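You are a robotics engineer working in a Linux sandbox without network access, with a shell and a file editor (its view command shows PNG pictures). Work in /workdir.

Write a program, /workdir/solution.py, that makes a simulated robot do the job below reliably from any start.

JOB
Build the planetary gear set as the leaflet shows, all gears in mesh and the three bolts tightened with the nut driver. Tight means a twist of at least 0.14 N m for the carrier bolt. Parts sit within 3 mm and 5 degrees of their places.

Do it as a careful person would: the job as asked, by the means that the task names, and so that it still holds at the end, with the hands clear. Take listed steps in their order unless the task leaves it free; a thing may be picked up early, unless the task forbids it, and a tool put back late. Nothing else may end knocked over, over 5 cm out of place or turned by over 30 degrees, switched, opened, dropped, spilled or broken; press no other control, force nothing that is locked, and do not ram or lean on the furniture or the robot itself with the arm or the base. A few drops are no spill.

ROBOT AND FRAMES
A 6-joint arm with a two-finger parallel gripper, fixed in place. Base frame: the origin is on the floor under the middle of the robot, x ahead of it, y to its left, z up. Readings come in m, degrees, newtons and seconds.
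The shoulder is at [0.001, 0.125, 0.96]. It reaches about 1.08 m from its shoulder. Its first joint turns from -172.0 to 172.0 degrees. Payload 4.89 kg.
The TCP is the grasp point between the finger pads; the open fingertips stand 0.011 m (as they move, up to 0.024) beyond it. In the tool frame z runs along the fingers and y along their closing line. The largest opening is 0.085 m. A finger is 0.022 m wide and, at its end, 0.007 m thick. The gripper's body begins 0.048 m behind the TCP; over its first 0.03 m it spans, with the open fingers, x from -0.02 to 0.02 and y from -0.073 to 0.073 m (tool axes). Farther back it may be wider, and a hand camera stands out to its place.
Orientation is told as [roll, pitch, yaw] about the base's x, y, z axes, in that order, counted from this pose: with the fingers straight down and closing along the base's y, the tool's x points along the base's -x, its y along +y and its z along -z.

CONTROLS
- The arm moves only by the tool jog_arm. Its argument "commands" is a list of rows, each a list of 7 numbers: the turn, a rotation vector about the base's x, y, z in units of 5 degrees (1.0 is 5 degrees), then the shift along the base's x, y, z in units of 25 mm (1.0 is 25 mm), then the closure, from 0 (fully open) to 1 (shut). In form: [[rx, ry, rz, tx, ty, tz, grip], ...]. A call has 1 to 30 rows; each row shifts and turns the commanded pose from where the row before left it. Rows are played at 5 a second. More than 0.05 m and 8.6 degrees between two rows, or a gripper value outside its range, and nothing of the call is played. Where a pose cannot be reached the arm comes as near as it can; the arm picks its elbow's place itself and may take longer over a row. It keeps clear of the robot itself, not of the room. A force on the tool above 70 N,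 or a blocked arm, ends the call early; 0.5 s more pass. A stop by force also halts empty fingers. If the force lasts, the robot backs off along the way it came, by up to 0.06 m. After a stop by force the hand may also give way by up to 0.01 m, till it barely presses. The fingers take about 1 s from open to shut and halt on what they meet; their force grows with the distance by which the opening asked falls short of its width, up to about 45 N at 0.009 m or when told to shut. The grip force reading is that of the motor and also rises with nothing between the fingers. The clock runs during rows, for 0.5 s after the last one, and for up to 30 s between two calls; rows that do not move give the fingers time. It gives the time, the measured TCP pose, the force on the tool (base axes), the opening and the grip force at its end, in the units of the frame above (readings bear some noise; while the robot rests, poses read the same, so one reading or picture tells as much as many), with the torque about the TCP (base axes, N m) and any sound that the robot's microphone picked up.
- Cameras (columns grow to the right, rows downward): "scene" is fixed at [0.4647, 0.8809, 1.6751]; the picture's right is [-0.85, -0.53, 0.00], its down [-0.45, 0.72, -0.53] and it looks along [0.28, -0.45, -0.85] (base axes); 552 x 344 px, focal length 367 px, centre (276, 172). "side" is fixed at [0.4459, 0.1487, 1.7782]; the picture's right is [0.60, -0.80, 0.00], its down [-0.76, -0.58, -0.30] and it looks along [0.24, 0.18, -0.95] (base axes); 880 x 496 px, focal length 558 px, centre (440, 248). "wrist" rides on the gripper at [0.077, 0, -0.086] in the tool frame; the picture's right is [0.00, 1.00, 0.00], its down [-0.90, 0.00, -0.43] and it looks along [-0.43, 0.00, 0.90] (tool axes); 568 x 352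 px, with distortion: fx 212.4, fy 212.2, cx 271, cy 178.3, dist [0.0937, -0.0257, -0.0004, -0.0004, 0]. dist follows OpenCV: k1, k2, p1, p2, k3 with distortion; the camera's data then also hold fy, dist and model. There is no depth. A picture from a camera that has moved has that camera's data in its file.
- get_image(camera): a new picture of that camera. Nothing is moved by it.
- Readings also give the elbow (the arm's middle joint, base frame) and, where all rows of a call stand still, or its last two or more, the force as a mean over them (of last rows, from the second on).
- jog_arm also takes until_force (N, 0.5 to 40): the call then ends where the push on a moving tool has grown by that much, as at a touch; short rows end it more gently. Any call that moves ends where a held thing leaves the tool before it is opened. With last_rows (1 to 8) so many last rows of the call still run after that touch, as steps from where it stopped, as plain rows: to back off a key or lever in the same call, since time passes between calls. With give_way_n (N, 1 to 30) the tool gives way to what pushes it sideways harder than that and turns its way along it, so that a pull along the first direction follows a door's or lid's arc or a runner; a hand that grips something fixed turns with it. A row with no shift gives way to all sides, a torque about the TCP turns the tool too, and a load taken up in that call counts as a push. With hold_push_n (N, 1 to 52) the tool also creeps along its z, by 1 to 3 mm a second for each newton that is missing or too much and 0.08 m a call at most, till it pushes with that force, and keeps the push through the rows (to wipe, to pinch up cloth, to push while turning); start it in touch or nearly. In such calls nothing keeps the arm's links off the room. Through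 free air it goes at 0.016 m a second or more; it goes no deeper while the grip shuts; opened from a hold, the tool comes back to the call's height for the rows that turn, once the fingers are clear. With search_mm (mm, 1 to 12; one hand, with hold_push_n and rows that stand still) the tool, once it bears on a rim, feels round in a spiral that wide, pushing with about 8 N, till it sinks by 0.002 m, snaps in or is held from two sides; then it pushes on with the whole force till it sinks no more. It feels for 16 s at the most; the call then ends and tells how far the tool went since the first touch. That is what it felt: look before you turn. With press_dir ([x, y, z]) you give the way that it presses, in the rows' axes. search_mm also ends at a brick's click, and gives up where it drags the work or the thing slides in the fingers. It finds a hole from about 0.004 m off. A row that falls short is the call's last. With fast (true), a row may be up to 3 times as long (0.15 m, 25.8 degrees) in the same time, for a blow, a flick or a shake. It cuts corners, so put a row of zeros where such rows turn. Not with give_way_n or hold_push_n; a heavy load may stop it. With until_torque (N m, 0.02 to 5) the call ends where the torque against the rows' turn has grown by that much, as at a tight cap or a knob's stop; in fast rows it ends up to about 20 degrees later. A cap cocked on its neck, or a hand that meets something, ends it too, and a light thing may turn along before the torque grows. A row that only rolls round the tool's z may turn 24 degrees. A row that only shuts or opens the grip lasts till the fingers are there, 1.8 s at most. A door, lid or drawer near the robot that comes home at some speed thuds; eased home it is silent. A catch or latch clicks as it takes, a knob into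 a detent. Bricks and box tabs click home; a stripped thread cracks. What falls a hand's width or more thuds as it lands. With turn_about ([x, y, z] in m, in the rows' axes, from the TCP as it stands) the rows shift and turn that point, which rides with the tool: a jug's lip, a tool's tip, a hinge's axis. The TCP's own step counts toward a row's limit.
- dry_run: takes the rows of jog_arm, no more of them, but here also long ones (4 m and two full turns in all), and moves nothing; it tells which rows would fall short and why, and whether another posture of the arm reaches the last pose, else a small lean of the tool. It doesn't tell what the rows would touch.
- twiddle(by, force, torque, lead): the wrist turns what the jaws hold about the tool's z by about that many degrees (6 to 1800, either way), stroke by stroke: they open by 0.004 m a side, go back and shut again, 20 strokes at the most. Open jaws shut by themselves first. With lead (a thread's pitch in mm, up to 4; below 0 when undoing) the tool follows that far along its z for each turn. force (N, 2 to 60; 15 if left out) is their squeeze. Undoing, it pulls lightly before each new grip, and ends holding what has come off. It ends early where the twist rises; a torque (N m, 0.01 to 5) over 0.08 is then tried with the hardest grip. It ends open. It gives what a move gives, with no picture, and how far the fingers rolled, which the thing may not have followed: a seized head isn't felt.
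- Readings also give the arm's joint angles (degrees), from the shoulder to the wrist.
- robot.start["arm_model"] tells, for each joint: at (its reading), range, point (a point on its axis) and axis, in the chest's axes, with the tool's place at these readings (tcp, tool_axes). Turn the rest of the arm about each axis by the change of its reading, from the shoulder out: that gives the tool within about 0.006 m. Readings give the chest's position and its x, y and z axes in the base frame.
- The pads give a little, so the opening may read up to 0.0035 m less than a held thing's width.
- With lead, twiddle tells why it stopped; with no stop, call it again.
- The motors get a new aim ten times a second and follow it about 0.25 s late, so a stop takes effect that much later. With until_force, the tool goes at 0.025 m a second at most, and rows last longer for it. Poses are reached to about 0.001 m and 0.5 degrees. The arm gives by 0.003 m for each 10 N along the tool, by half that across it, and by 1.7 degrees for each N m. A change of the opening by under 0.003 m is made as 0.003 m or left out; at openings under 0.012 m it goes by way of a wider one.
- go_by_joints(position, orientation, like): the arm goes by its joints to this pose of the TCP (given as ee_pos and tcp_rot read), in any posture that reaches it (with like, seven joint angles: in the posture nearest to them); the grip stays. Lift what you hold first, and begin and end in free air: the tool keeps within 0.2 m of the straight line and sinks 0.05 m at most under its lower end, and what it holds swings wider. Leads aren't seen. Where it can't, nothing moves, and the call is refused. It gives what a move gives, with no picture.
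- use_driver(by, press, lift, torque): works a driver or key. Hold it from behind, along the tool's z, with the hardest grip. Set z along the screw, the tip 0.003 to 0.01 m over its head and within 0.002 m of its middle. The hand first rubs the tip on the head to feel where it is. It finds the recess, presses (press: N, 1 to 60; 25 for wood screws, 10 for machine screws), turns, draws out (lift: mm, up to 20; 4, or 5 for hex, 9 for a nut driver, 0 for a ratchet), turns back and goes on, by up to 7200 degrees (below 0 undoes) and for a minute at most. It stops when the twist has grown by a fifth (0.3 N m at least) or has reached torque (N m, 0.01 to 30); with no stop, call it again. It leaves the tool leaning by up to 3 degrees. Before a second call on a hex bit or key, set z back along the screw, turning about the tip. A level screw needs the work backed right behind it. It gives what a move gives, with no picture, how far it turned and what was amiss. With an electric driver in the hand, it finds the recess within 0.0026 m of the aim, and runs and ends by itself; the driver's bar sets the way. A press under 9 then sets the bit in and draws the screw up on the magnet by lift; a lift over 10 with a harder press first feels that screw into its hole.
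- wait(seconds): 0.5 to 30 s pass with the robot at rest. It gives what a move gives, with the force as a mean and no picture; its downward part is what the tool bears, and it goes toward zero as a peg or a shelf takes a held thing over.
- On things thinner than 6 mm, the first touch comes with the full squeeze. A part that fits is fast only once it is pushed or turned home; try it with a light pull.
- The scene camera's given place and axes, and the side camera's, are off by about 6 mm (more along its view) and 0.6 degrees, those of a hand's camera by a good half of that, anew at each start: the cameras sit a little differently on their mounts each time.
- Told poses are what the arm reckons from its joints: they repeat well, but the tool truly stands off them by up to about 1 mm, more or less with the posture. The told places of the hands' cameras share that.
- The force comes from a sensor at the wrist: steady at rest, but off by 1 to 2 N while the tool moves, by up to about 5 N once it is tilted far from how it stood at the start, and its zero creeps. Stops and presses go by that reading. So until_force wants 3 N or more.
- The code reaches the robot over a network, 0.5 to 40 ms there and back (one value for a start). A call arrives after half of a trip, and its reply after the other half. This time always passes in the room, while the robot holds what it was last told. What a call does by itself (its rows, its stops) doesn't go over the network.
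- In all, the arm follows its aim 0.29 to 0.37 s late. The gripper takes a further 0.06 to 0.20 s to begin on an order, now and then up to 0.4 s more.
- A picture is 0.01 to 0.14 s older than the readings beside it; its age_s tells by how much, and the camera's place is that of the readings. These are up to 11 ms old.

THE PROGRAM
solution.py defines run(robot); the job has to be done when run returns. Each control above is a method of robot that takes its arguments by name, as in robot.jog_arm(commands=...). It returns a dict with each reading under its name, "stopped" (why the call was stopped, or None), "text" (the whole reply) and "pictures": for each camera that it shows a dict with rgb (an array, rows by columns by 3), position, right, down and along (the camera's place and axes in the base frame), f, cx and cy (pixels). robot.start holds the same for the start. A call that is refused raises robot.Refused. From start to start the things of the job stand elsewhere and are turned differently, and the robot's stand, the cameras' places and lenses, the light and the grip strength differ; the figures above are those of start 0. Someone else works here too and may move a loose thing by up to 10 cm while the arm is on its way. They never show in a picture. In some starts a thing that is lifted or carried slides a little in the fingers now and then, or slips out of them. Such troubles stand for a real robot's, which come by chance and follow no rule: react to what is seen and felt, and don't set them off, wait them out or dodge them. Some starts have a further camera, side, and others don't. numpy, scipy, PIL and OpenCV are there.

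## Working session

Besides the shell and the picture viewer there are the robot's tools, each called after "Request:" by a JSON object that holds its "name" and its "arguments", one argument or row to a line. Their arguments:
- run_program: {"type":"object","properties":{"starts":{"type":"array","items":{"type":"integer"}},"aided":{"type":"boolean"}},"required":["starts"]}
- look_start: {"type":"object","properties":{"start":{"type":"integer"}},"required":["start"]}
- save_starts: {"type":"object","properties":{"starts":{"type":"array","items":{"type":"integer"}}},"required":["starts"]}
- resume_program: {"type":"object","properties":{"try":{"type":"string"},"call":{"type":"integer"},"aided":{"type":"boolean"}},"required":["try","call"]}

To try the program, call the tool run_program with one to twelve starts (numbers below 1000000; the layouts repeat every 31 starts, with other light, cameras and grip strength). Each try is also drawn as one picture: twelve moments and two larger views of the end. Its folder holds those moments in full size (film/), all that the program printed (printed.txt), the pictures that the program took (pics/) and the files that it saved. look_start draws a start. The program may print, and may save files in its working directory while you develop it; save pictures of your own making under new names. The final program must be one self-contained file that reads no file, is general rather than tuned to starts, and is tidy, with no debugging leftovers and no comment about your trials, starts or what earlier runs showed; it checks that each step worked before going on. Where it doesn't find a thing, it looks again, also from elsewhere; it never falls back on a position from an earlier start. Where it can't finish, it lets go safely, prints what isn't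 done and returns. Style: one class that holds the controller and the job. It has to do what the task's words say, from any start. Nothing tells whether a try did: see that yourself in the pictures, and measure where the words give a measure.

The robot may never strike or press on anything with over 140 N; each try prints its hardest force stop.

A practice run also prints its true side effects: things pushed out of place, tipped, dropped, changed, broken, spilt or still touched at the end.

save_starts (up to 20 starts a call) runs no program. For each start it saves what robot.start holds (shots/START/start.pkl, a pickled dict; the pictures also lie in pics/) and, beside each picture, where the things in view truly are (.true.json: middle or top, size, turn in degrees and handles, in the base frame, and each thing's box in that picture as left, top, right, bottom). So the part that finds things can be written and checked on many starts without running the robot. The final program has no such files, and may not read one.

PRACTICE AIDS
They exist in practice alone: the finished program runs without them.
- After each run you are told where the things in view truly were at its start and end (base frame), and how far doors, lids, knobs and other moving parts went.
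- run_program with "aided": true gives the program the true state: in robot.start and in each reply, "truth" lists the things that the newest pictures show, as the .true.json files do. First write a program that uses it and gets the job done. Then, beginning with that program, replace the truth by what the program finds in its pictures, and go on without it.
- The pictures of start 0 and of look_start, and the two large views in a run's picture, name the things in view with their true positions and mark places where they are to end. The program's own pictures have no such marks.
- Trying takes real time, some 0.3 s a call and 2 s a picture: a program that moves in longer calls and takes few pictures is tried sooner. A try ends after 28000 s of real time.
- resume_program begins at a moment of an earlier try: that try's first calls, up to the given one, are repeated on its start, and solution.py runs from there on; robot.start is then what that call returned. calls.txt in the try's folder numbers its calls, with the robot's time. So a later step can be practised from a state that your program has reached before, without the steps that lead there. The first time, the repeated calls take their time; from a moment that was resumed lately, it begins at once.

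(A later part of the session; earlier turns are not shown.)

View /tmp/m0.png

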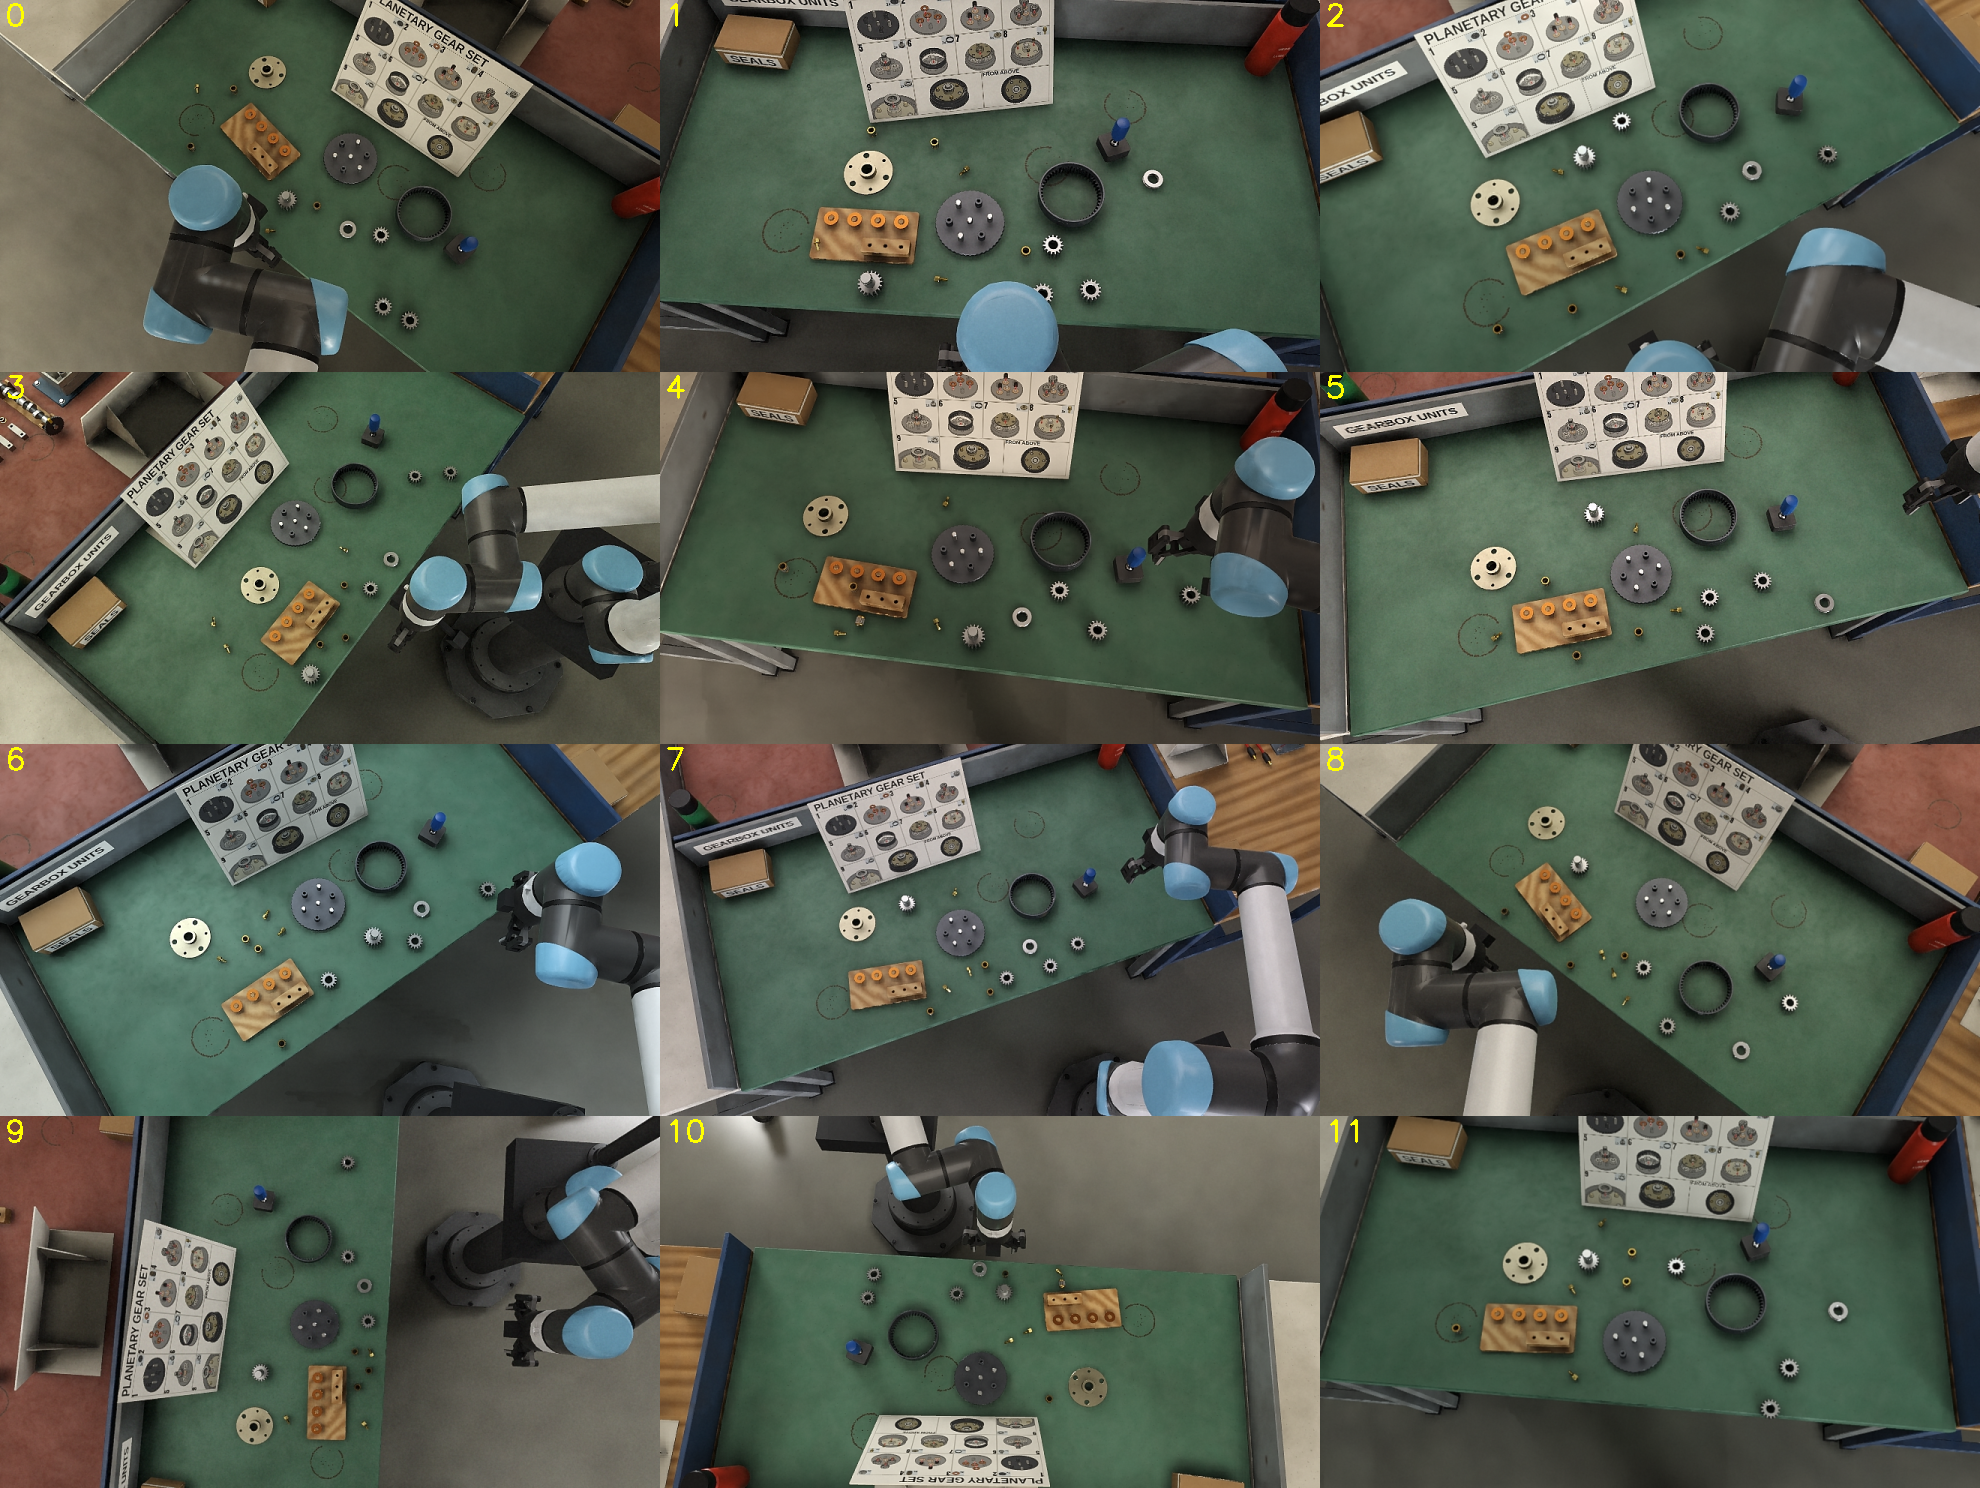

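View /tmp/m1.png

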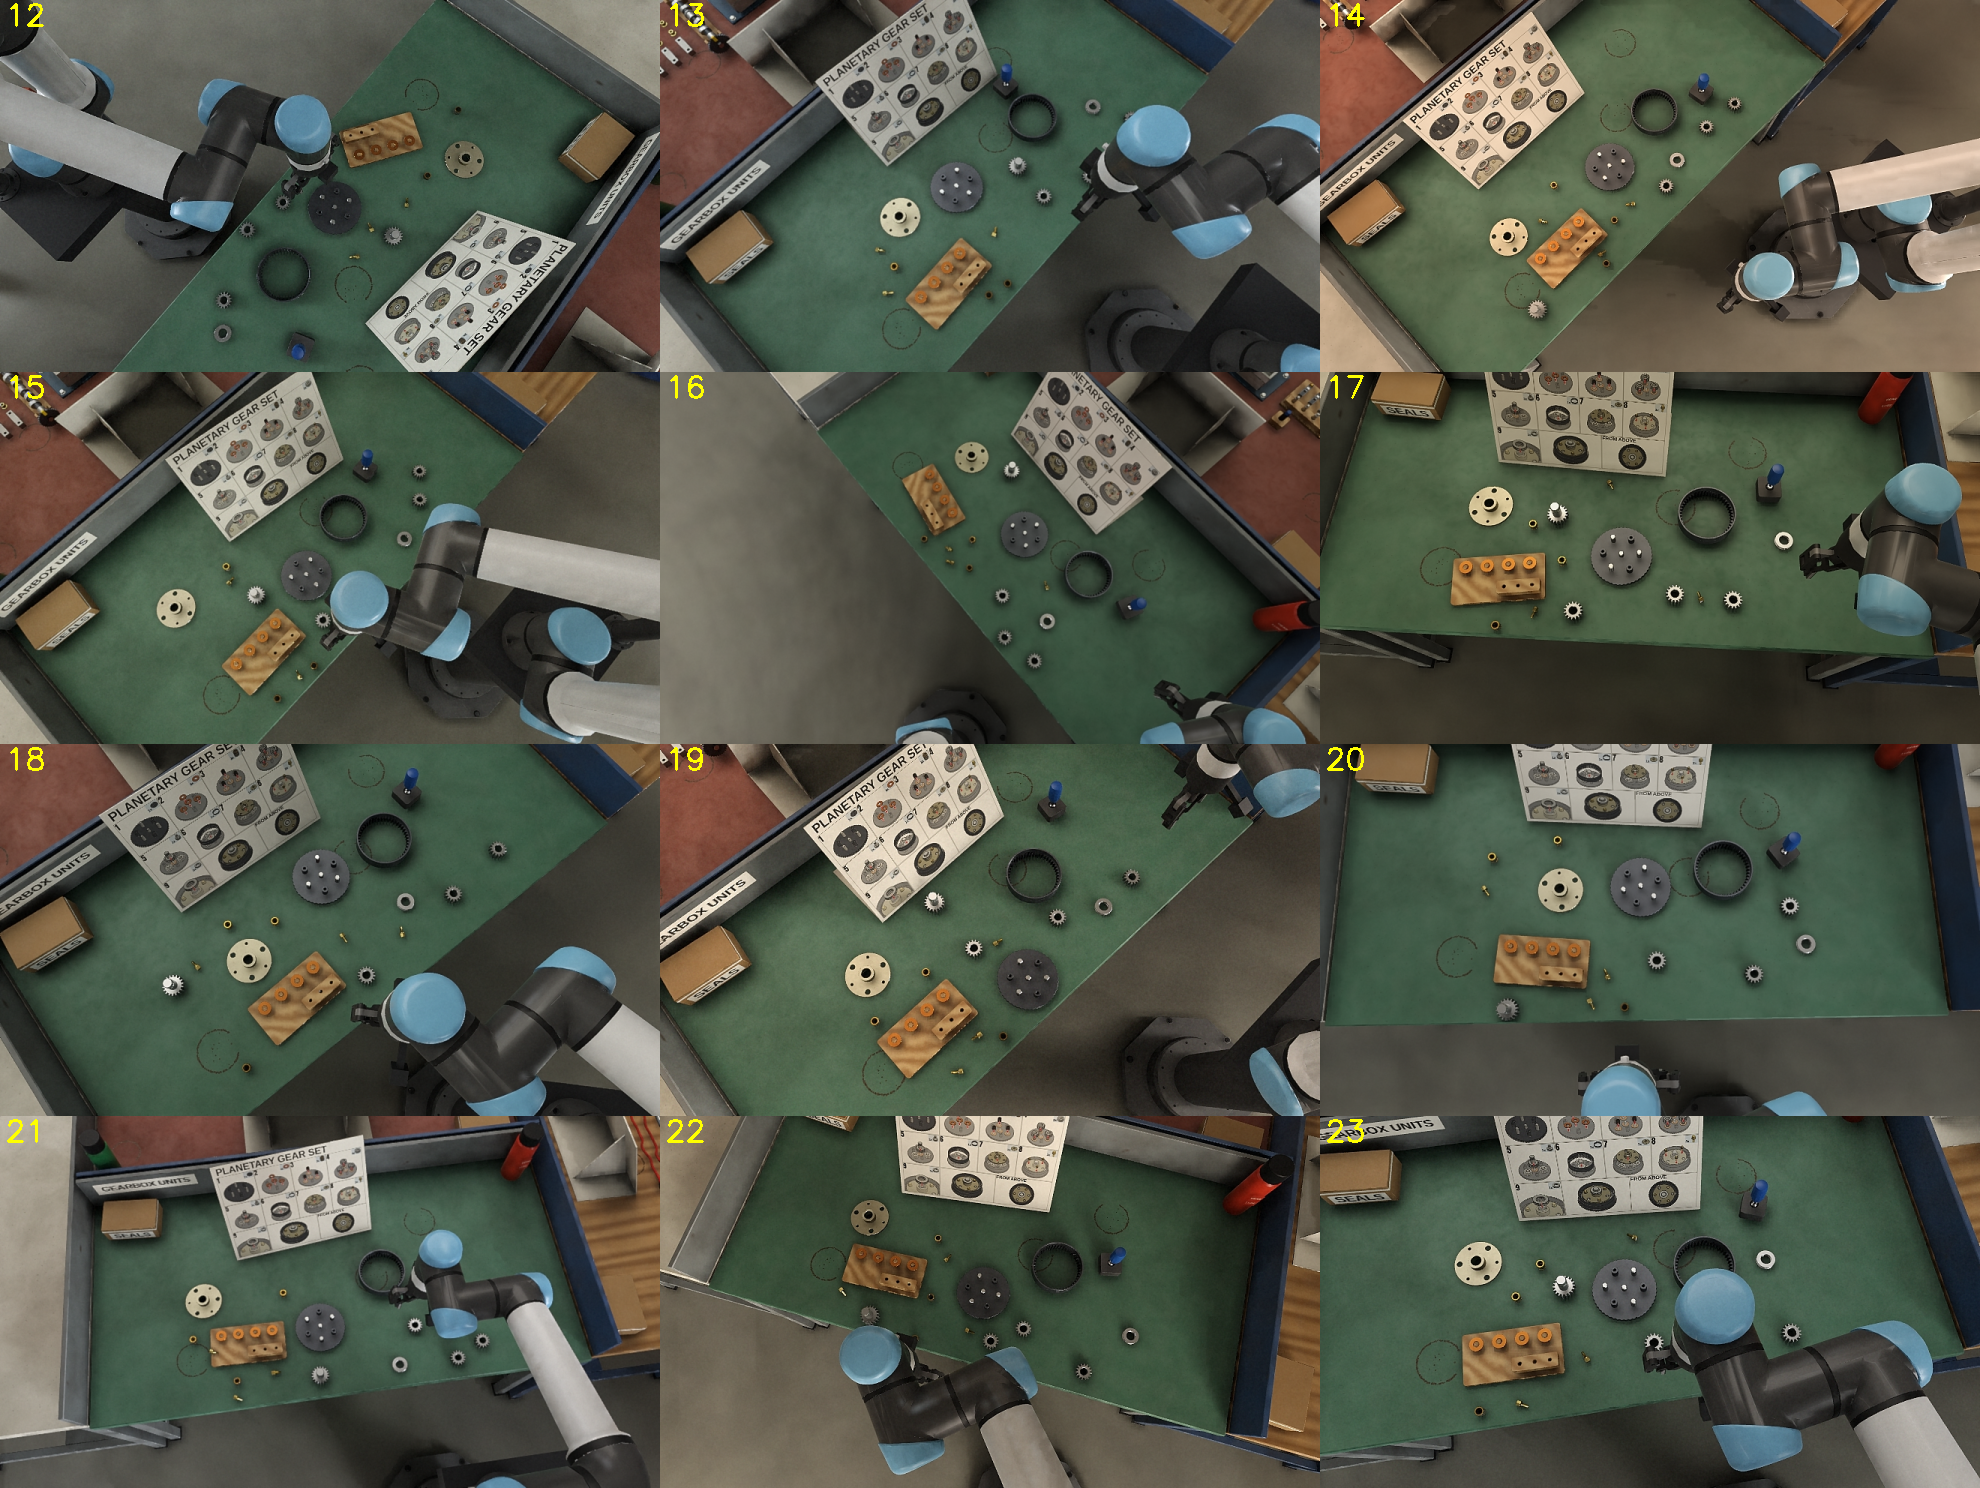

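```bash
cd /workdir; mkdir -p dev; cat > dev/base0.py <<'E'
import numpy as np, pickle, time, os, sys
from scipy.spatial.transform import Rotation as Rot
R0=np.diag([-1.,1,-1])
def ori(yaw,pitch=0,roll=0): return Rot.from_euler('xyz',[roll,pitch,yaw],degrees=True).as_matrix()@R0
class B:
    def __init__(s,robot):
        s.r=robot; s.last=robot.start; s.grip=0.; s.log=[]
    def pose(s):
        return np.array(s.last['ee_pos']), Rot.from_euler('xyz',s.last['tcp_rot'],degrees=True).as_matrix()@R0
    def jog(s,rows,**k):
        t=time.time()
        s.last=s.r.jog_arm(commands=[[float(x) for x in r] for r in rows],**k)
        l=s.last
        print('jog',len(rows),k,'t',l['time'],l['ee_pos'],l['tcp_rot'],'F',l['contact_force'],l['moment'],'op',l['opening'],l['grasp_force'],l['stopped'],list(l.get('pictures',{})),'%.1fs'%(time.time()-t))
        return l
    def move(s,p,R,step=0.04,**k):
        p0,Rc=s.pose()
        d=np.asarray(p)-p0; rv=Rot.from_matrix(R@Rc.T).as_rotvec(degrees=True)
        n=int(max(1,np.ceil(np.linalg.norm(d)/step),np.ceil(np.linalg.norm(rv)/8)))
        rows=[list(rv/n/5)+list(d/n/0.025)+[s.grip]]*n
        while rows:
            s.jog(rows[:30],**k); rows=rows[30:]
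    def pic(s,name,cam='wrist'):
        t=time.time()
        l=s.r.get_image(camera=cam)
        s.log.append((name,l,s.last))
        print('pic',name,'%.1fs'%(time.time()-t),list(l.keys()) if len(s.log)<2 else '')
        return l
    def save(s):
        pickle.dump(s.log,open('log.pkl','wb'))
E
cat dev/base0.py > solution.py; cat >> solution.py <<'E'
def run(robot):
    print(os.getcwd(), os.listdir('.'), sys.version, os.path.exists('/workdir/dev'), os.cpu_count())
    b=B(robot)
    print(robot.start.get('truth'))
    T={}
    for t in robot.start['truth']: T.setdefault(t['name'],[]).append(t)
    c=np.array(T['planet carrier'][0]['centre'])
    b.move([c[0],c[1],0.95],ori(0)); print(b.last['text']); print(b.pic('car_hi')['text'])
    for yaw in (0,90,-90):
        b.move([c[0],c[1],0.82],ori(yaw)); b.pic('car%d'%yaw)
    b.move([c[0]+0.035,c[1],0.81],ori(0,25.5)); b.pic('car_top')
    b.move([c[0],c[1],0.90],ori(0))
    for n in ('bronze thrust washer','needle bearing','planet gear','sun gear','ring gear','carrier plate','thrust bearing','carrier bolt'):
        t=T[n][1 if n in('bronze thrust washer','planet gear') else 0]; p=t['centre']; top=t['foot_top_z'][1]
        b.move([p[0],p[1],0.9],ori(0))
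        b.move([p[0],p[1],max(top+0.02,0.785)],ori(0)); b.pic(n)
        b.move([p[0]+0.032,p[1],max(top+0.02,0.80)],ori(0,25.5)); b.pic(n+'_top')
        b.move([p[0],p[1],0.9],ori(0))
    b.move([0.70,0.0,0.95],ori(0)); b.pic('drv')
    b.save()
E
```

```text
(no output)
```

Request:
{"name": "run_program", "arguments": {
  "starts": [0],
  "aided": true
}}

```text
start 0: the program ran to its end; ended at 42 s after 61 calls; force stops 0; side effects: none; picture: runs/003_start0/film.png
truly, at the start (base frame, m): planet carrier middle [0.804, 0.344, 0.757], turned -111.0 degrees; bronze thrust washer middle [0.738, 0.633, 0.759], turned -100.0 degrees; bronze thrust washer middle [0.73, 0.585, 0.759], turned -100.0 degrees; bronze thrust washer middle [0.721, 0.538, 0.759], turned -100.0 degrees; bronze thrust washer middle [0.712, 0.491, 0.759], turned -100.0 degrees; needle bearing middle [0.572, 0.698, 0.749], turned 82.0 degrees; planet gear middle [0.546, 0.06, 0.749], turned 40.0 degrees; needle bearing middle [0.771, 0.722, 0.749], turned 52.0 degrees; planet gear middle [0.682, 0.162, 0.749], turned 177.0 degrees; needle bearing middle [0.646, 0.334, 0.749], turned 68.0 degrees; planet gear middle [0.558, -0.008, 0.749], turned -2.0 degrees; sun gear middle [0.612, 0.404, 0.768], turned 177.0 degrees; ring gear middle [0.791, 0.108, 0.756], turned -176.0 degrees; carrier plate middle [0.873, 0.687, 0.75], turned 52.0 degrees; thrust bearing middle [0.646, 0.236, 0.745], turned -107.0 degrees; carrier bolt middle [0.712, 0.806, 0.747], turned 50.0 degrees
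truly, at the end (base frame, m): planet carrier middle [0.804, 0.344, 0.757], turned -111.0 degrees; bronze thrust washer middle [0.738, 0.633, 0.759], turned -100.0 degrees; bronze thrust washer middle [0.73, 0.585, 0.759], turned -100.0 degrees; bronze thrust washer middle [0.721, 0.538, 0.759], turned -100.0 degrees; bronze thrust washer middle [0.712, 0.491, 0.759], turned -100.0 degrees; needle bearing middle [0.572, 0.698, 0.749], turned 82.0 degrees; planet gear middle [0.546, 0.06, 0.749], turned 40.0 degrees; needle bearing middle [0.771, 0.722, 0.749], turned 52.0 degrees; planet gear middle [0.682, 0.162, 0.749], turned 177.0 degrees; needle bearing middle [0.646, 0.334, 0.749], turned 68.0 degrees; planet gear middle [0.558, -0.008, 0.749], turned -2.0 degrees; sun gear middle [0.612, 0.404, 0.768], turned 177.0 degrees; ring gear middle [0.791, 0.108, 0.756], turned -176.0 degrees; carrier plate middle [0.873, 0.687, 0.75], turned 52.0 degrees; thrust bearing middle [0.646, 0.236, 0.745], turned -107.0 degrees; carrier bolt middle [0.712, 0.806, 0.747], turned 50.0 degrees
 sun gear_top 0.5s 
jog 21 {} t 26.7 [0.7922, 0.3662, 0.8223] [1.8, -0.1, -167.0] F [0.7, 0.4, 0.6] [-0.06, 0.09, 0.01] op 0.0851 0.0 None [] 0.6s
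jog 21 {} t 27.6 [0.7921, 0.3663, 0.8222] [1.8, -0.1, -167.0] F [0.6, 0.5, 0.4] [-0.07, 0.07, 0.01] op 0.0851 0.0 None [] 0.6s
jog 21 {} t 28.5 [0.7912, 0.3661, 0.8221] [1.8, -0.1, -167.0] F [0.8, 0.0, 0.2] [0.0, 0.11, 0.0] op 0.0851 0.1 None [] 0.5s
pic ring gear 0.6s 
jog 21 {} t 29.4 [0.7912, 0.3661, 0.8221] [1.8, -0.1, -167.0] F [1.0, 0.4, 0.3] [-0.06, 0.14, 0.0] op 0.0851 0.1 None [] 0.6s
pic ring gear_top 0.5s 
jog 21 {} t 30.3 [0.7905, 0.3671, 0.8222] [2.3, 0.1, -167.0] F [0.3, 0.3, 0.7] [-0.03, 0.02, 0.0] op 0.0851 0.1 None [] 0.6s
jog 21 {} t 31.2 [0.7908, 0.3684, 0.8221] [2.3, 0.1, -166.5] F [0.4, 0.0, 0.3] [-0.01, 0.02, 0.01] op 0.0851 0.0 None [] 0.6s
jog 21 {} t 32.1 [0.7909, 0.37, 0.822] [2.3, 0.1, -166.5] F [0.2, -0.1, 0.2] [0.03, -0.01, 0.02] op 0.0851 0.1 None [] 0.6s
pic carrier plate 0.5s 
jog 21 {} t 33.0 [0.7909, 0.3719, 0.822] [2.3, 0.0, -166.5] F [0.1, 0.1, 0.5] [-0.02, -0.04, 0.01] op 0.0851 0.0 None [] 0.6s
pic carrier plate_top 0.5s 
jog 21 {} t 33.9 [0.7912, 0.3733, 0.8223] [2.3, 0.1, -166.5] F [0.3, -0.1, 0.5] [0.03, 0.02, 0.01] op 0.0851 0.0 None [] 0.6s
jog 21 {} t 34.8 [0.79, 0.3735, 0.8229] [2.6, 0.1, -166.1] F [0.4, 0.1, 0.5] [-0.01, 0.05, 0.01] op 0.0851 0.1 None [] 0.7s
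jog 21 {} t 35.6 [0.7902, 0.3736, 0.8227] [2.6, 0.1, -166.2] F [0.0, 0.1, 0.2] [-0.02, -0.01, 0.02] op 0.0851 0.1 None [] 0.5s
pic thrust bearing 0.5s 
jog 21 {} t 36.5 [0.7889, 0.3741, 0.8228] [2.6, 0.1, -166.2] F [0.1, 0.2, 0.4] [-0.03, 0.0, 0.02] op 0.0851 0.0 None [] 0.6s
pic thrust bearing_top 0.5s 
jog 21 {} t 37.4 [0.7882, 0.3748, 0.8227] [2.6, 0.1, -166.2] F [0.2, -0.1, 0.5] [0.0, 0.03, 0.02] op 0.0851 0.0 None [] 0.6s
jog 21 {} t 38.3 [0.7873, 0.378, 0.8238] [3.0, 0.3, -165.7] F [0.2, -0.3, 0.1] [0.05, 0.02, 0.01] op 0.0851 0.1 None [] 0.6s
jog 21 {} t 39.2 [0.7865, 0.3822, 0.8231] [3.2, -0.2, -165.1] F [-0.1, 0.2, 0.2] [-0.03, -0.01, 0.01] op 0.0851 0.0 None [] 0.6s
pic carrier bolt 0.6s 
jog 21 {} t 40.1 [0.7863, 0.3842, 0.8232] [3.2, -0.2, -165.2] F [0.0, 0.3, -0.1] [-0.04, 0.0, 0.02] op 0.0851 0.1 None [] 0.6s
pic carrier bolt_top 0.5s 
jog 21 {} t 41.0 [0.7854, 0.386, 0.8233] [3.2, -0.2, -165.2] F [-0.1, -0.3, 0.2] [0.03, -0.02, 0.02] op 0.0851 0.0 None [] 0.6s
jog 21 {} t 41.9 [0.7853, 0.3861, 0.8233] [3.7, 0.0, -165.1] F [0.1, -0.6, 0.3] [0.09, 0.0, 0.02] op 0.0851 0.1 None [] 0.5s
pic drv 0.5s
```

```bash
cd /workdir; ls -R runs/003_start0 | head -30; head -c 7000 runs/003_start0/printed.txt | cut -c1-400; head -12 runs/003_start0/calls.txt | cut -c1-300
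```

```text
runs/003_start0:
calls.txt
film
film.png
log.pkl
pics
printed.txt
solution.py

runs/003_start0/film:
00_0s.png
01_7s.png
02_7s.png
03_12s.png
04_18s.png
05_23s.png
06_23s.png
07_28s.png
08_34s.png
09_39s.png
10_39s.png
11_42s.png

runs/003_start0/pics:
000_scene.json
000_scene.png
000_side.json
000_side.png
000_wrist.json
000_wrist.png
/workdir/runs/003_start0 ['.link', 'solution.py', 'printed.txt', 'pics'] 3.13.15 (main, Aug  5 2026, 12:25:43) [GCC 15.3.0] True 2
[{'name': 'planet carrier', 'centre': [0.804, 0.344, 0.757], 'size': [0.144, 0.144, 0.035], 'yaw': -111.0, 'tilt': 0, 'foot_top_z': [0.74, 0.775]}, {'name': 'bronze thrust washer', 'centre': [0.738, 0.633, 0.759], 'size': [0.03, 0.03, 0.002], 'yaw': -100.0, 'tilt': 0, 'foot_top_z': [0.758, 0.76]}, {'name': 'bronze thrust washer', 'centre': [0.73, 0.585, 0.759], 'size': [0.03, 0.03, 0.002], 'yaw': 
jog 9 {} t 2.5 [0.8035, 0.3435, 0.9498] [0.0, 0.2, 0.0] F [0.3, -0.3, 0.3] [0.03, 0.06, -0.01] op 0.0851 0.0 None [] 1.3s
time: 2.5
ee_pos: [0.8035, 0.3435, 0.9498]
tcp_rot: [0.0, 0.2, 0.0]
contact_force: [0.3, -0.3, 0.3]
moment: [0.03, 0.06, -0.01]
opening: 0.0851
grasp_force: 0.0
joint angles: [15.4, 48.8, 0.0, 48.3, 96.9, 90.0, 15.3]
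elbow: [0.366, 0.091, 1.2398]
joints allow a turn about the tool's z of: [160.0, -190.0]
chest position: [-0.0, -0.0001, 0.9599]
chest axes: [[1.0, -0.0001, 0.0], [0.0001, 1.0, 0.0], [0.0, 0.0, 1.0]]
pic car_hi 0.7s ['stopped', 'text', 'taken', 'truth', 'pictures']
taken
jog 4 {} t 4.0 [0.8044, 0.3438, 0.8202] [0.0, 0.1, 0.0] F [-0.2, 0.0, 0.6] [-0.01, -0.03, 0.03] op 0.0851 0.1 None [] 0.8s
pic car0 0.5s 
jog 12 {} t 7.2 [0.8044, 0.3439, 0.8202] [0.2, -0.3, 90.0] F [0.1, 0.4, 0.5] [-0.07, 0.02, 0.02] op 0.0851 0.1 None [] 1.6s
pic car90 0.7s 
jog 23 {} t 10.7 [0.804, 0.3461, 0.8202] [0.0, -0.4, -169.2] F [-0.1, -0.3, 0.4] [0.04, -0.01, 0.01] op 0.0851 0.1 None [] 1.8s
pic car-90 0.6s 
jog 22 {} t 11.6 [0.8033, 0.3469, 0.8202] [0.0, -0.4, -169.2] F [0.1, -0.2, 0.9] [0.01, 0.02, 0.02] op 0.0851 0.2 None [] 0.6s
pic car_top 0.5s 
jog 22 {} t 12.5 [0.8034, 0.3469, 0.8202] [0.0, -0.4, -169.2] F [0.2, -0.1, 0.8] [0.0, 0.05, 0.02] op 0.0851 0.1 None [] 0.6s
jog 22 {} t 13.4 [0.8031, 0.3488, 0.8213] [0.4, -0.2, -168.7] F [-0.1, 0.5, 0.3] [-0.07, -0.01, 0.01] op 0.0851 0.0 None [] 0.7s
jog 22 {} t 14.3 [0.8026, 0.3495, 0.821] [0.4, -0.2, -168.7] F [0.6, 0.2, 0.4] [-0.02, 0.08, 0.02] op 0.0851 0.0 None [] 0.5s
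pic bronze thrust washer 0.5s 
jog 22 {} t 15.2 [0.8023, 0.3519, 0.8202] [0.4, -0.2, -168.7] F [0.0, -0.4, 0.3] [0.06, 0.0, 0.02] op 0.0851 0.1 None [] 0.6s
pic bronze thrust washer_top 0.5s 
jog 22 {} t 16.1 [0.8018, 0.3527, 0.8204] [0.4, -0.2, -168.7] F [0.2, 0.0, 0.7] [0.0, 0.03, 0.0] op 0.0851 0.1 None [] 0.5s
jog 22 {} t 16.9 [0.7997, 0.3557, 0.8212] [0.9, -0.1, -168.2] F [-0.3, -0.5, 0.4] [0.09, -0.02, 0.01] op 0.0851 0.0 None [] 0.5s
jog 22 {} t 17.8 [0.799, 0.3589, 0.8214] [0.9, 0.0, -167.7] F [0.5, -0.2, 0.4] [0.05, 0.08, 0.02] op 0.0851 0.0 None [] 0.5s
pic needle bearing 0.7s 
jog 22 {} t 18.7 [0.7981, 0.3608, 0.8214] [0.9, 0.0, -167.7] F [0.0, -0.1, 0.4] [0.01, -0.02, 0.01] op 0.0851 0.1 None [] 0.6s
pic needle bearing_top 0.5s 
jog 21 {} t 19.6 [0.7969, 0.3625, 0.8215] [0.9, 0.0, -167.7] F [-0.2, -0.2, 0.5] [0.02, -0.02, 0.01] op 0.0851 0.0 None [] 0.6s
jog 21 {} t 20.5 [0.7969, 0.3625, 0.8215] [0.9, 0.0, -167.7] F [-0.3, 0.1, 0.7] [-0.03, -0.04, 0.01] op 0.0851 0.1 None [] 0.6s
jog 21 {} t 21.4 [0.7955, 0.3628, 0.8212] [1.3, 0.1, -167.3] F [-0.4, -0.5, 0.7] [0.07, -0.06, 0.01] op 0.0851 0.0 None [] 0.6s
pic planet gear 0.5s 
jog 21 {} t 22.3 [0.7955, 0.3628, 0.8212] [1.2, 0.0, -167.4] F [-0.1, -0.2, 0.9] [0.02, -0.02, 0.01] op 0.0851 0.1 None [] 0.5s
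pic planet gear_top 0.5s 
jog 21 {} t 23.2 [0.795, 0.3635, 0.8213] [1.2, 0.0, -167.4] F [-0.2, -0.6, 0.6] [0.08, -0.05, -0.01] op 0.0851 0.2 None [] 0.6s
jog 21 {} t 24.1 [0.7936, 0.3639, 0.8222] [1.2, 0.0, -167.4] F [0.0, -0.4, 0.6] [0.06, -0.01, 0.02] op 0.0851 0.1 None [] 0.7s
jog 21 {} t 24.9 [0.793, 0.3649, 0.8221] [1.7, 0.2, -167.4] F [0.4, -0.2, 0.1] [0.02, 0.04, 0.0] op 0.0851 0.1 None [] 0.6s
pic sun gear 0.5s 
jog 22 {} t 25.8 [0.7925, 0.3657, 0.8222] [1.7, 0.2, -167.4] F [0.5, -0.4, 0.6] [0.06, 0.06, -0.02] op 0.0851 0.0 None [] 0.5s
pic sun gear_top 0.5s 
jog 21 {} t 26.7 [0.7922, 0.3662, 0.8223] [1.8, -0.1, -167.0] F [0.7, 0.4, 0.6] [-0.06, 0.09, 0.01] op 0.0851 0.0 None [] 0.6s
jog 21 {} t 27.6 [0.7921, 0.3663, 0.8222] [1.8, -0.1, -167.0] F [0.6, 0.5, 0.4] [-0.07, 0.07, 0.01] op 0.0851 0.0 None [] 0.6s
jog 21 {} t 28.5 [0.7912, 0.3661, 0.8221] [1.8, -0.1, -167.0] F [0.8, 0.0, 0.2] [0.0, 0.11, 0.0] op 0.0851 0.1 None [] 0.5s
pic ring gear 0.6s 
jog 21 {} t 29.4 [0.7912, 0.3661, 0.8221] [1.8, -0.1, -167.0] F [1.0, 0.4, 0.3] [-0.06, 0.14, 0.0] op 0.0851 0.1 None [] 0.6s
pic ring gear_top 0.5s 
jog 21 {} t 30.3 [0.7905, 0.3671, 0.8222] [2.3, 0.1, -167.0] F [0.3, 0.3, 0.7] [-0.03, 0.02, 0.0] op 0.0851 0.1 None [] 0.6s
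jog 21 {} t 31.2 [0.7908, 0.3684, 0.8221] [2.3, 0.1, -166.5] F [0.4, 0.0, 0.3] [-0.01, 0.02, 0.01] op 0.0851 0.0 None [] 0.6s
jog 21 {} t 32.1 [0.7909, 0.37, 0.822] [2.3, 0.1, -166.5] F [0.2, -0.1, 0.2] [0.03, -0.01, 0.02] op 0.0851 0.1 None [] 0.6s
pic carrier plate 0.5s 
jog 21 {} t 33.0 [0.7909, 0.3719, 0.822] [2.3, 0.0, -166.5] F [0.1, 0.1, 0.5] [-0.02, -0.04, 0.01] op 0.0851 0.0 None [] 0.6s
pic carrier plate_top 0.5s 
jog 21 {} t 33.9 [0.7912
1 2.5 s jog_arm
2 2.5 s get_image
3 4.0 s jog_arm
4 4.0 s get_image
5 7.2 s jog_arm
6 7.2 s get_image
7 10.7 s jog_arm
8 10.7 s get_image
9 11.6 s jog_arm
10 11.6 s get_image
11 12.5 s jog_arm
12 13.4 s jog_arm
```

```bash
cd /workdir; cat > dev/base0.py <<'E'
import numpy as np, pickle, time, os, sys
from scipy.spatial.transform import Rotation as Rot
R0=np.diag([-1.,1,-1])
def Rz(a): return Rot.from_euler('z',a,degrees=True).as_matrix()
def ori(yaw,pitch=0,roll=0): return Rot.from_euler('xyz',[roll,pitch,yaw],degrees=True).as_matrix()@R0
class B:
    def __init__(s,robot):
        s.r=robot; s.last=robot.start; s.grip=0.; s.log=[]
    def pose(s):
        return np.array(s.last['ee_pos']), Rot.from_euler('xyz',s.last['tcp_rot'],degrees=True).as_matrix()@R0
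    def show(s,tag):
        l=s.last
        print(tag,'t',l['time'],l['ee_pos'],l['tcp_rot'],'F',l['contact_force'],l['moment'],'op',l['opening'],l['grasp_force'],l['stopped'])
    def jog(s,rows,**k):
        s.last=s.r.jog_arm(commands=[[float(x) for x in r] for r in rows],**k)
        s.show('jog %d %s'%(len(rows),k or ''))
        return s.last
    def move(s,p,yaw,pitch=0,roll=0,step=0.04,**k):
        p0,Rc=s.pose(); e0=np.array(s.last['tcp_rot']); e1=np.array([roll,pitch,yaw],float)
        d=np.asarray(p)-p0
        n=int(max(1,np.ceil(np.linalg.norm(d)/step),np.ceil(np.linalg.norm(e1-e0)/8)))
        rows=[]
        for i in range(n):
            e=e0+(e1-e0)*(i+1)/n; R=ori(e[2],e[1],e[0]); rv=Rot.from_matrix(R@Rc.T).as_rotvec(degrees=True); Rc=R
            rows.append(list(rv/5)+list(d/n/0.025)+[s.grip])
        while rows:
            s.jog(rows[:30],**k); rows=rows[30:]
    def pic(s,name,cam='wrist'):
        l=s.r.get_image(camera=cam)
        s.log.append((name,l,s.last))
        return l
    def save(s):
        pickle.dump(s.log,open('log.pkl','wb'))
E
cat dev/base0.py > solution.py; cat >> solution.py <<'E'
def run(robot):
    b=B(robot)
    T={}
    for t in robot.start['truth']: T.setdefault(t['name'],[]).append(t)
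    c=np.array(T['planet carrier'][0]['centre'])
    b.move([c[0],c[1],0.95],0); b.pic('car_hi')
    print('zeros')
    for i in range(3): b.jog([[0]*7])
    print('x steps .2mm')
    for i in range(8): b.jog([[0,0,0,0.008,0,0,0]])
    print('x steps -.2mm')
    for i in range(8): b.jog([[0,0,0,-0.008,0,0,0]])
    print('y steps .2mm')
    for i in range(8): b.jog([[0,0,0,0,0.008,0,0]])
    print('ry steps .1deg')
    for i in range(8): b.jog([[0,-0.02,0,0,0,0,0]])
    print('rz steps .1deg')
    for i in range(8): b.jog([[0,0,0.02,0,0,0,0]])
    for yaw in (0,90,-90):
        b.move([c[0],c[1],0.82],yaw); b.pic('car%d'%yaw)
    b.move([c[0]+0.035,c[1],0.81],0,25.5); b.pic('car_top')
    b.move([c[0],c[1],0.90],0)
    for n in ('bronze thrust washer','needle bearing','planet gear','sun gear','ring gear','carrier plate','thrust bearing','carrier bolt'):
        t=T[n][1 if n in('bronze thrust washer','planet gear') else 0]; p=t['centre']; top=t['foot_top_z'][1]
        b.move([p[0],p[1],0.9],0)
        b.move([p[0],p[1],max(top+0.02,0.785)],0); b.pic(n)
        b.move([p[0]+0.032,p[1],max(top+0.02,0.80)],0,25.5); b.pic(n+'_top')
        b.move([p[0],p[1],0.9],0)
    b.move([0.70,0.0,0.95],0); b.pic('drv')
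    b.save()
E
```

```text
(no output)
```

Request:
{"name": "run_program", "arguments": {
  "starts": [0],
  "aided": true
}}

```text
start 0: the program ran to its end; ended at 112 s after 104 calls; force stops 0; side effects: none; picture: runs/004_start0/film.png
truly, at the start (base frame, m): planet carrier middle [0.804, 0.344, 0.757], turned -111.0 degrees; bronze thrust washer middle [0.738, 0.633, 0.759], turned -100.0 degrees; bronze thrust washer middle [0.73, 0.585, 0.759], turned -100.0 degrees; bronze thrust washer middle [0.721, 0.538, 0.759], turned -100.0 degrees; bronze thrust washer middle [0.712, 0.491, 0.759], turned -100.0 degrees; needle bearing middle [0.572, 0.698, 0.749], turned 82.0 degrees; planet gear middle [0.546, 0.06, 0.749], turned 40.0 degrees; needle bearing middle [0.771, 0.722, 0.749], turned 52.0 degrees; planet gear middle [0.682, 0.162, 0.749], turned 177.0 degrees; needle bearing middle [0.646, 0.334, 0.749], turned 68.0 degrees; planet gear middle [0.558, -0.008, 0.749], turned -2.0 degrees; sun gear middle [0.612, 0.404, 0.768], turned 177.0 degrees; ring gear middle [0.791, 0.108, 0.756], turned -176.0 degrees; carrier plate middle [0.873, 0.687, 0.75], turned 52.0 degrees; thrust bearing middle [0.646, 0.236, 0.745], turned -107.0 degrees; carrier bolt middle [0.712, 0.806, 0.747], turned 50.0 degrees
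truly, at the end (base frame, m): planet carrier middle [0.804, 0.344, 0.757], turned -111.0 degrees; bronze thrust washer middle [0.738, 0.633, 0.759], turned -100.0 degrees; bronze thrust washer middle [0.73, 0.585, 0.759], turned -100.0 degrees; bronze thrust washer middle [0.721, 0.538, 0.759], turned -100.0 degrees; bronze thrust washer middle [0.712, 0.491, 0.759], turned -100.0 degrees; needle bearing middle [0.572, 0.698, 0.749], turned 82.0 degrees; planet gear middle [0.546, 0.06, 0.749], turned 40.0 degrees; needle bearing middle [0.771, 0.722, 0.749], turned 52.0 degrees; planet gear middle [0.682, 0.162, 0.749], turned 177.0 degrees; needle bearing middle [0.646, 0.334, 0.749], turned 68.0 degrees; planet gear middle [0.558, -0.008, 0.749], turned -2.0 degrees; sun gear middle [0.612, 0.404, 0.768], turned 177.0 degrees; ring gear middle [0.791, 0.108, 0.756], turned -176.0 degrees; carrier plate middle [0.873, 0.687, 0.75], turned 52.0 degrees; thrust bearing middle [0.646, 0.236, 0.745], turned -107.0 degrees; carrier bolt middle [0.712, 0.806, 0.747], turned 50.0 degrees
 t 74.4 [0.6821, 0.1617, 0.8996] [-0.1, 0.2, -0.2] F [0.0, 0.2, -0.1] [-0.04, -0.01, 0.0] op 0.0851 0.0 None
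jog 7  t 76.5 [0.6115, 0.4041, 0.9003] [0.1, 0.1, 0.2] F [0.1, 0.3, 0.5] [-0.03, 0.03, 0.03] op 0.0851 0.2 None
jog 3  t 77.8 [0.6125, 0.4037, 0.8158] [0.0, -0.1, -0.2] F [0.5, 0.1, 0.8] [-0.03, 0.06, 0.02] op 0.0851 0.1 None
jog 4  t 79.3 [0.6443, 0.4045, 0.8161] [0.1, 25.6, 0.0] F [-0.7, 0.3, 0.5] [-0.05, -0.13, 0.02] op 0.0851 0.0 None
jog 4  t 80.8 [0.6112, 0.4041, 0.9006] [0.1, 0.0, 0.0] F [0.3, 0.6, 0.4] [-0.1, 0.03, 0.0] op 0.0851 0.1 None
jog 9  t 84.2 [0.7915, 0.1079, 0.8993] [-0.2, -0.2, 0.0] F [0.5, 0.1, 0.5] [-0.02, 0.07, 0.01] op 0.0851 0.1 None
jog 3  t 86.4 [0.791, 0.1082, 0.7934] [-0.2, 0.0, 0.0] F [0.1, 0.0, 0.2] [0.0, 0.01, 0.04] op 0.0851 0.0 None
jog 4  t 87.9 [0.8234, 0.1079, 0.8007] [0.0, 25.4, 0.0] F [-0.7, 0.9, 0.6] [-0.12, -0.16, 0.06] op 0.0851 0.1 None
jog 4  t 89.4 [0.7905, 0.1078, 0.8997] [0.2, 0.1, 0.1] F [-0.2, 0.2, 0.1] [-0.04, 0.0, 0.01] op 0.0851 0.0 None
jog 15  t 92.2 [0.8399, 0.4639, 0.8988] [0.2, -0.2, 0.1] F [-0.2, -0.2, 0.4] [0.03, -0.02, 0.0] op 0.0851 0.0 None
jog 7  t 93.1 [0.8399, 0.4673, 0.8966] [0.3, -0.3, 0.0] F [0.3, 0.1, 0.6] [-0.03, 0.01, 0.03] op 0.0851 0.1 None
jog 7  t 94.0 [0.8391, 0.4683, 0.8957] [0.3, -0.3, 0.0] F [0.0, 0.7, 0.7] [-0.12, -0.02, 0.03] op 0.0851 0.0 None
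jog 6  t 94.9 [0.8392, 0.4705, 0.8953] [0.4, -0.5, 0.1] F [-0.4, 0.3, 0.5] [-0.05, -0.05, 0.01] op 0.0851 0.0 None
jog 8  t 97.4 [0.6459, 0.2363, 0.9004] [0.4, -0.3, 0.0] F [-0.1, 0.2, 0.3] [-0.02, -0.01, 0.04] op 0.0851 0.0 None
jog 3  t 98.7 [0.6459, 0.236, 0.7856] [-0.4, 0.3, 0.0] F [0.0, 0.0, 0.4] [-0.01, 0.0, 0.01] op 0.0851 0.1 None
jog 4  t 100.3 [0.6781, 0.236, 0.7996] [0.2, 25.5, -0.1] F [-1.1, 0.5, 0.5] [-0.1, -0.23, 0.04] op 0.0851 0.0 None
jog 4  t 101.8 [0.6462, 0.2358, 0.8997] [0.0, 0.1, -0.2] F [-0.1, 0.2, 0.2] [-0.03, -0.02, 0.01] op 0.0851 0.0 None
jog 15  t 104.8 [0.6932, 0.65, 0.8994] [0.0, -0.4, 0.3] F [0.0, -0.3, 1.1] [0.02, -0.01, 0.0] op 0.0851 0.0 None
jog 5  t 105.7 [0.6927, 0.6524, 0.8964] [0.1, -0.4, 0.3] F [-0.3, -0.4, 0.7] [0.06, -0.04, 0.01] op 0.0851 0.0 None
jog 5  t 106.6 [0.6921, 0.6532, 0.8953] [0.4, -0.1, 0.3] F [0.0, 0.3, 1.0] [-0.03, 0.0, 0.03] op 0.0851 0.1 None
jog 4  t 107.5 [0.6917, 0.6545, 0.8943] [0.5, -0.1, 0.3] F [-0.3, 0.2, 0.7] [-0.05, -0.05, -0.01] op 0.0851 0.1 None
jog 17  t 111.7 [0.7001, 0.0005, 0.9511] [0.1, -0.3, -0.1] F [0.3, 0.4, 0.3] [-0.06, 0.02, 0.01] op 0.0851 0.0 None
```

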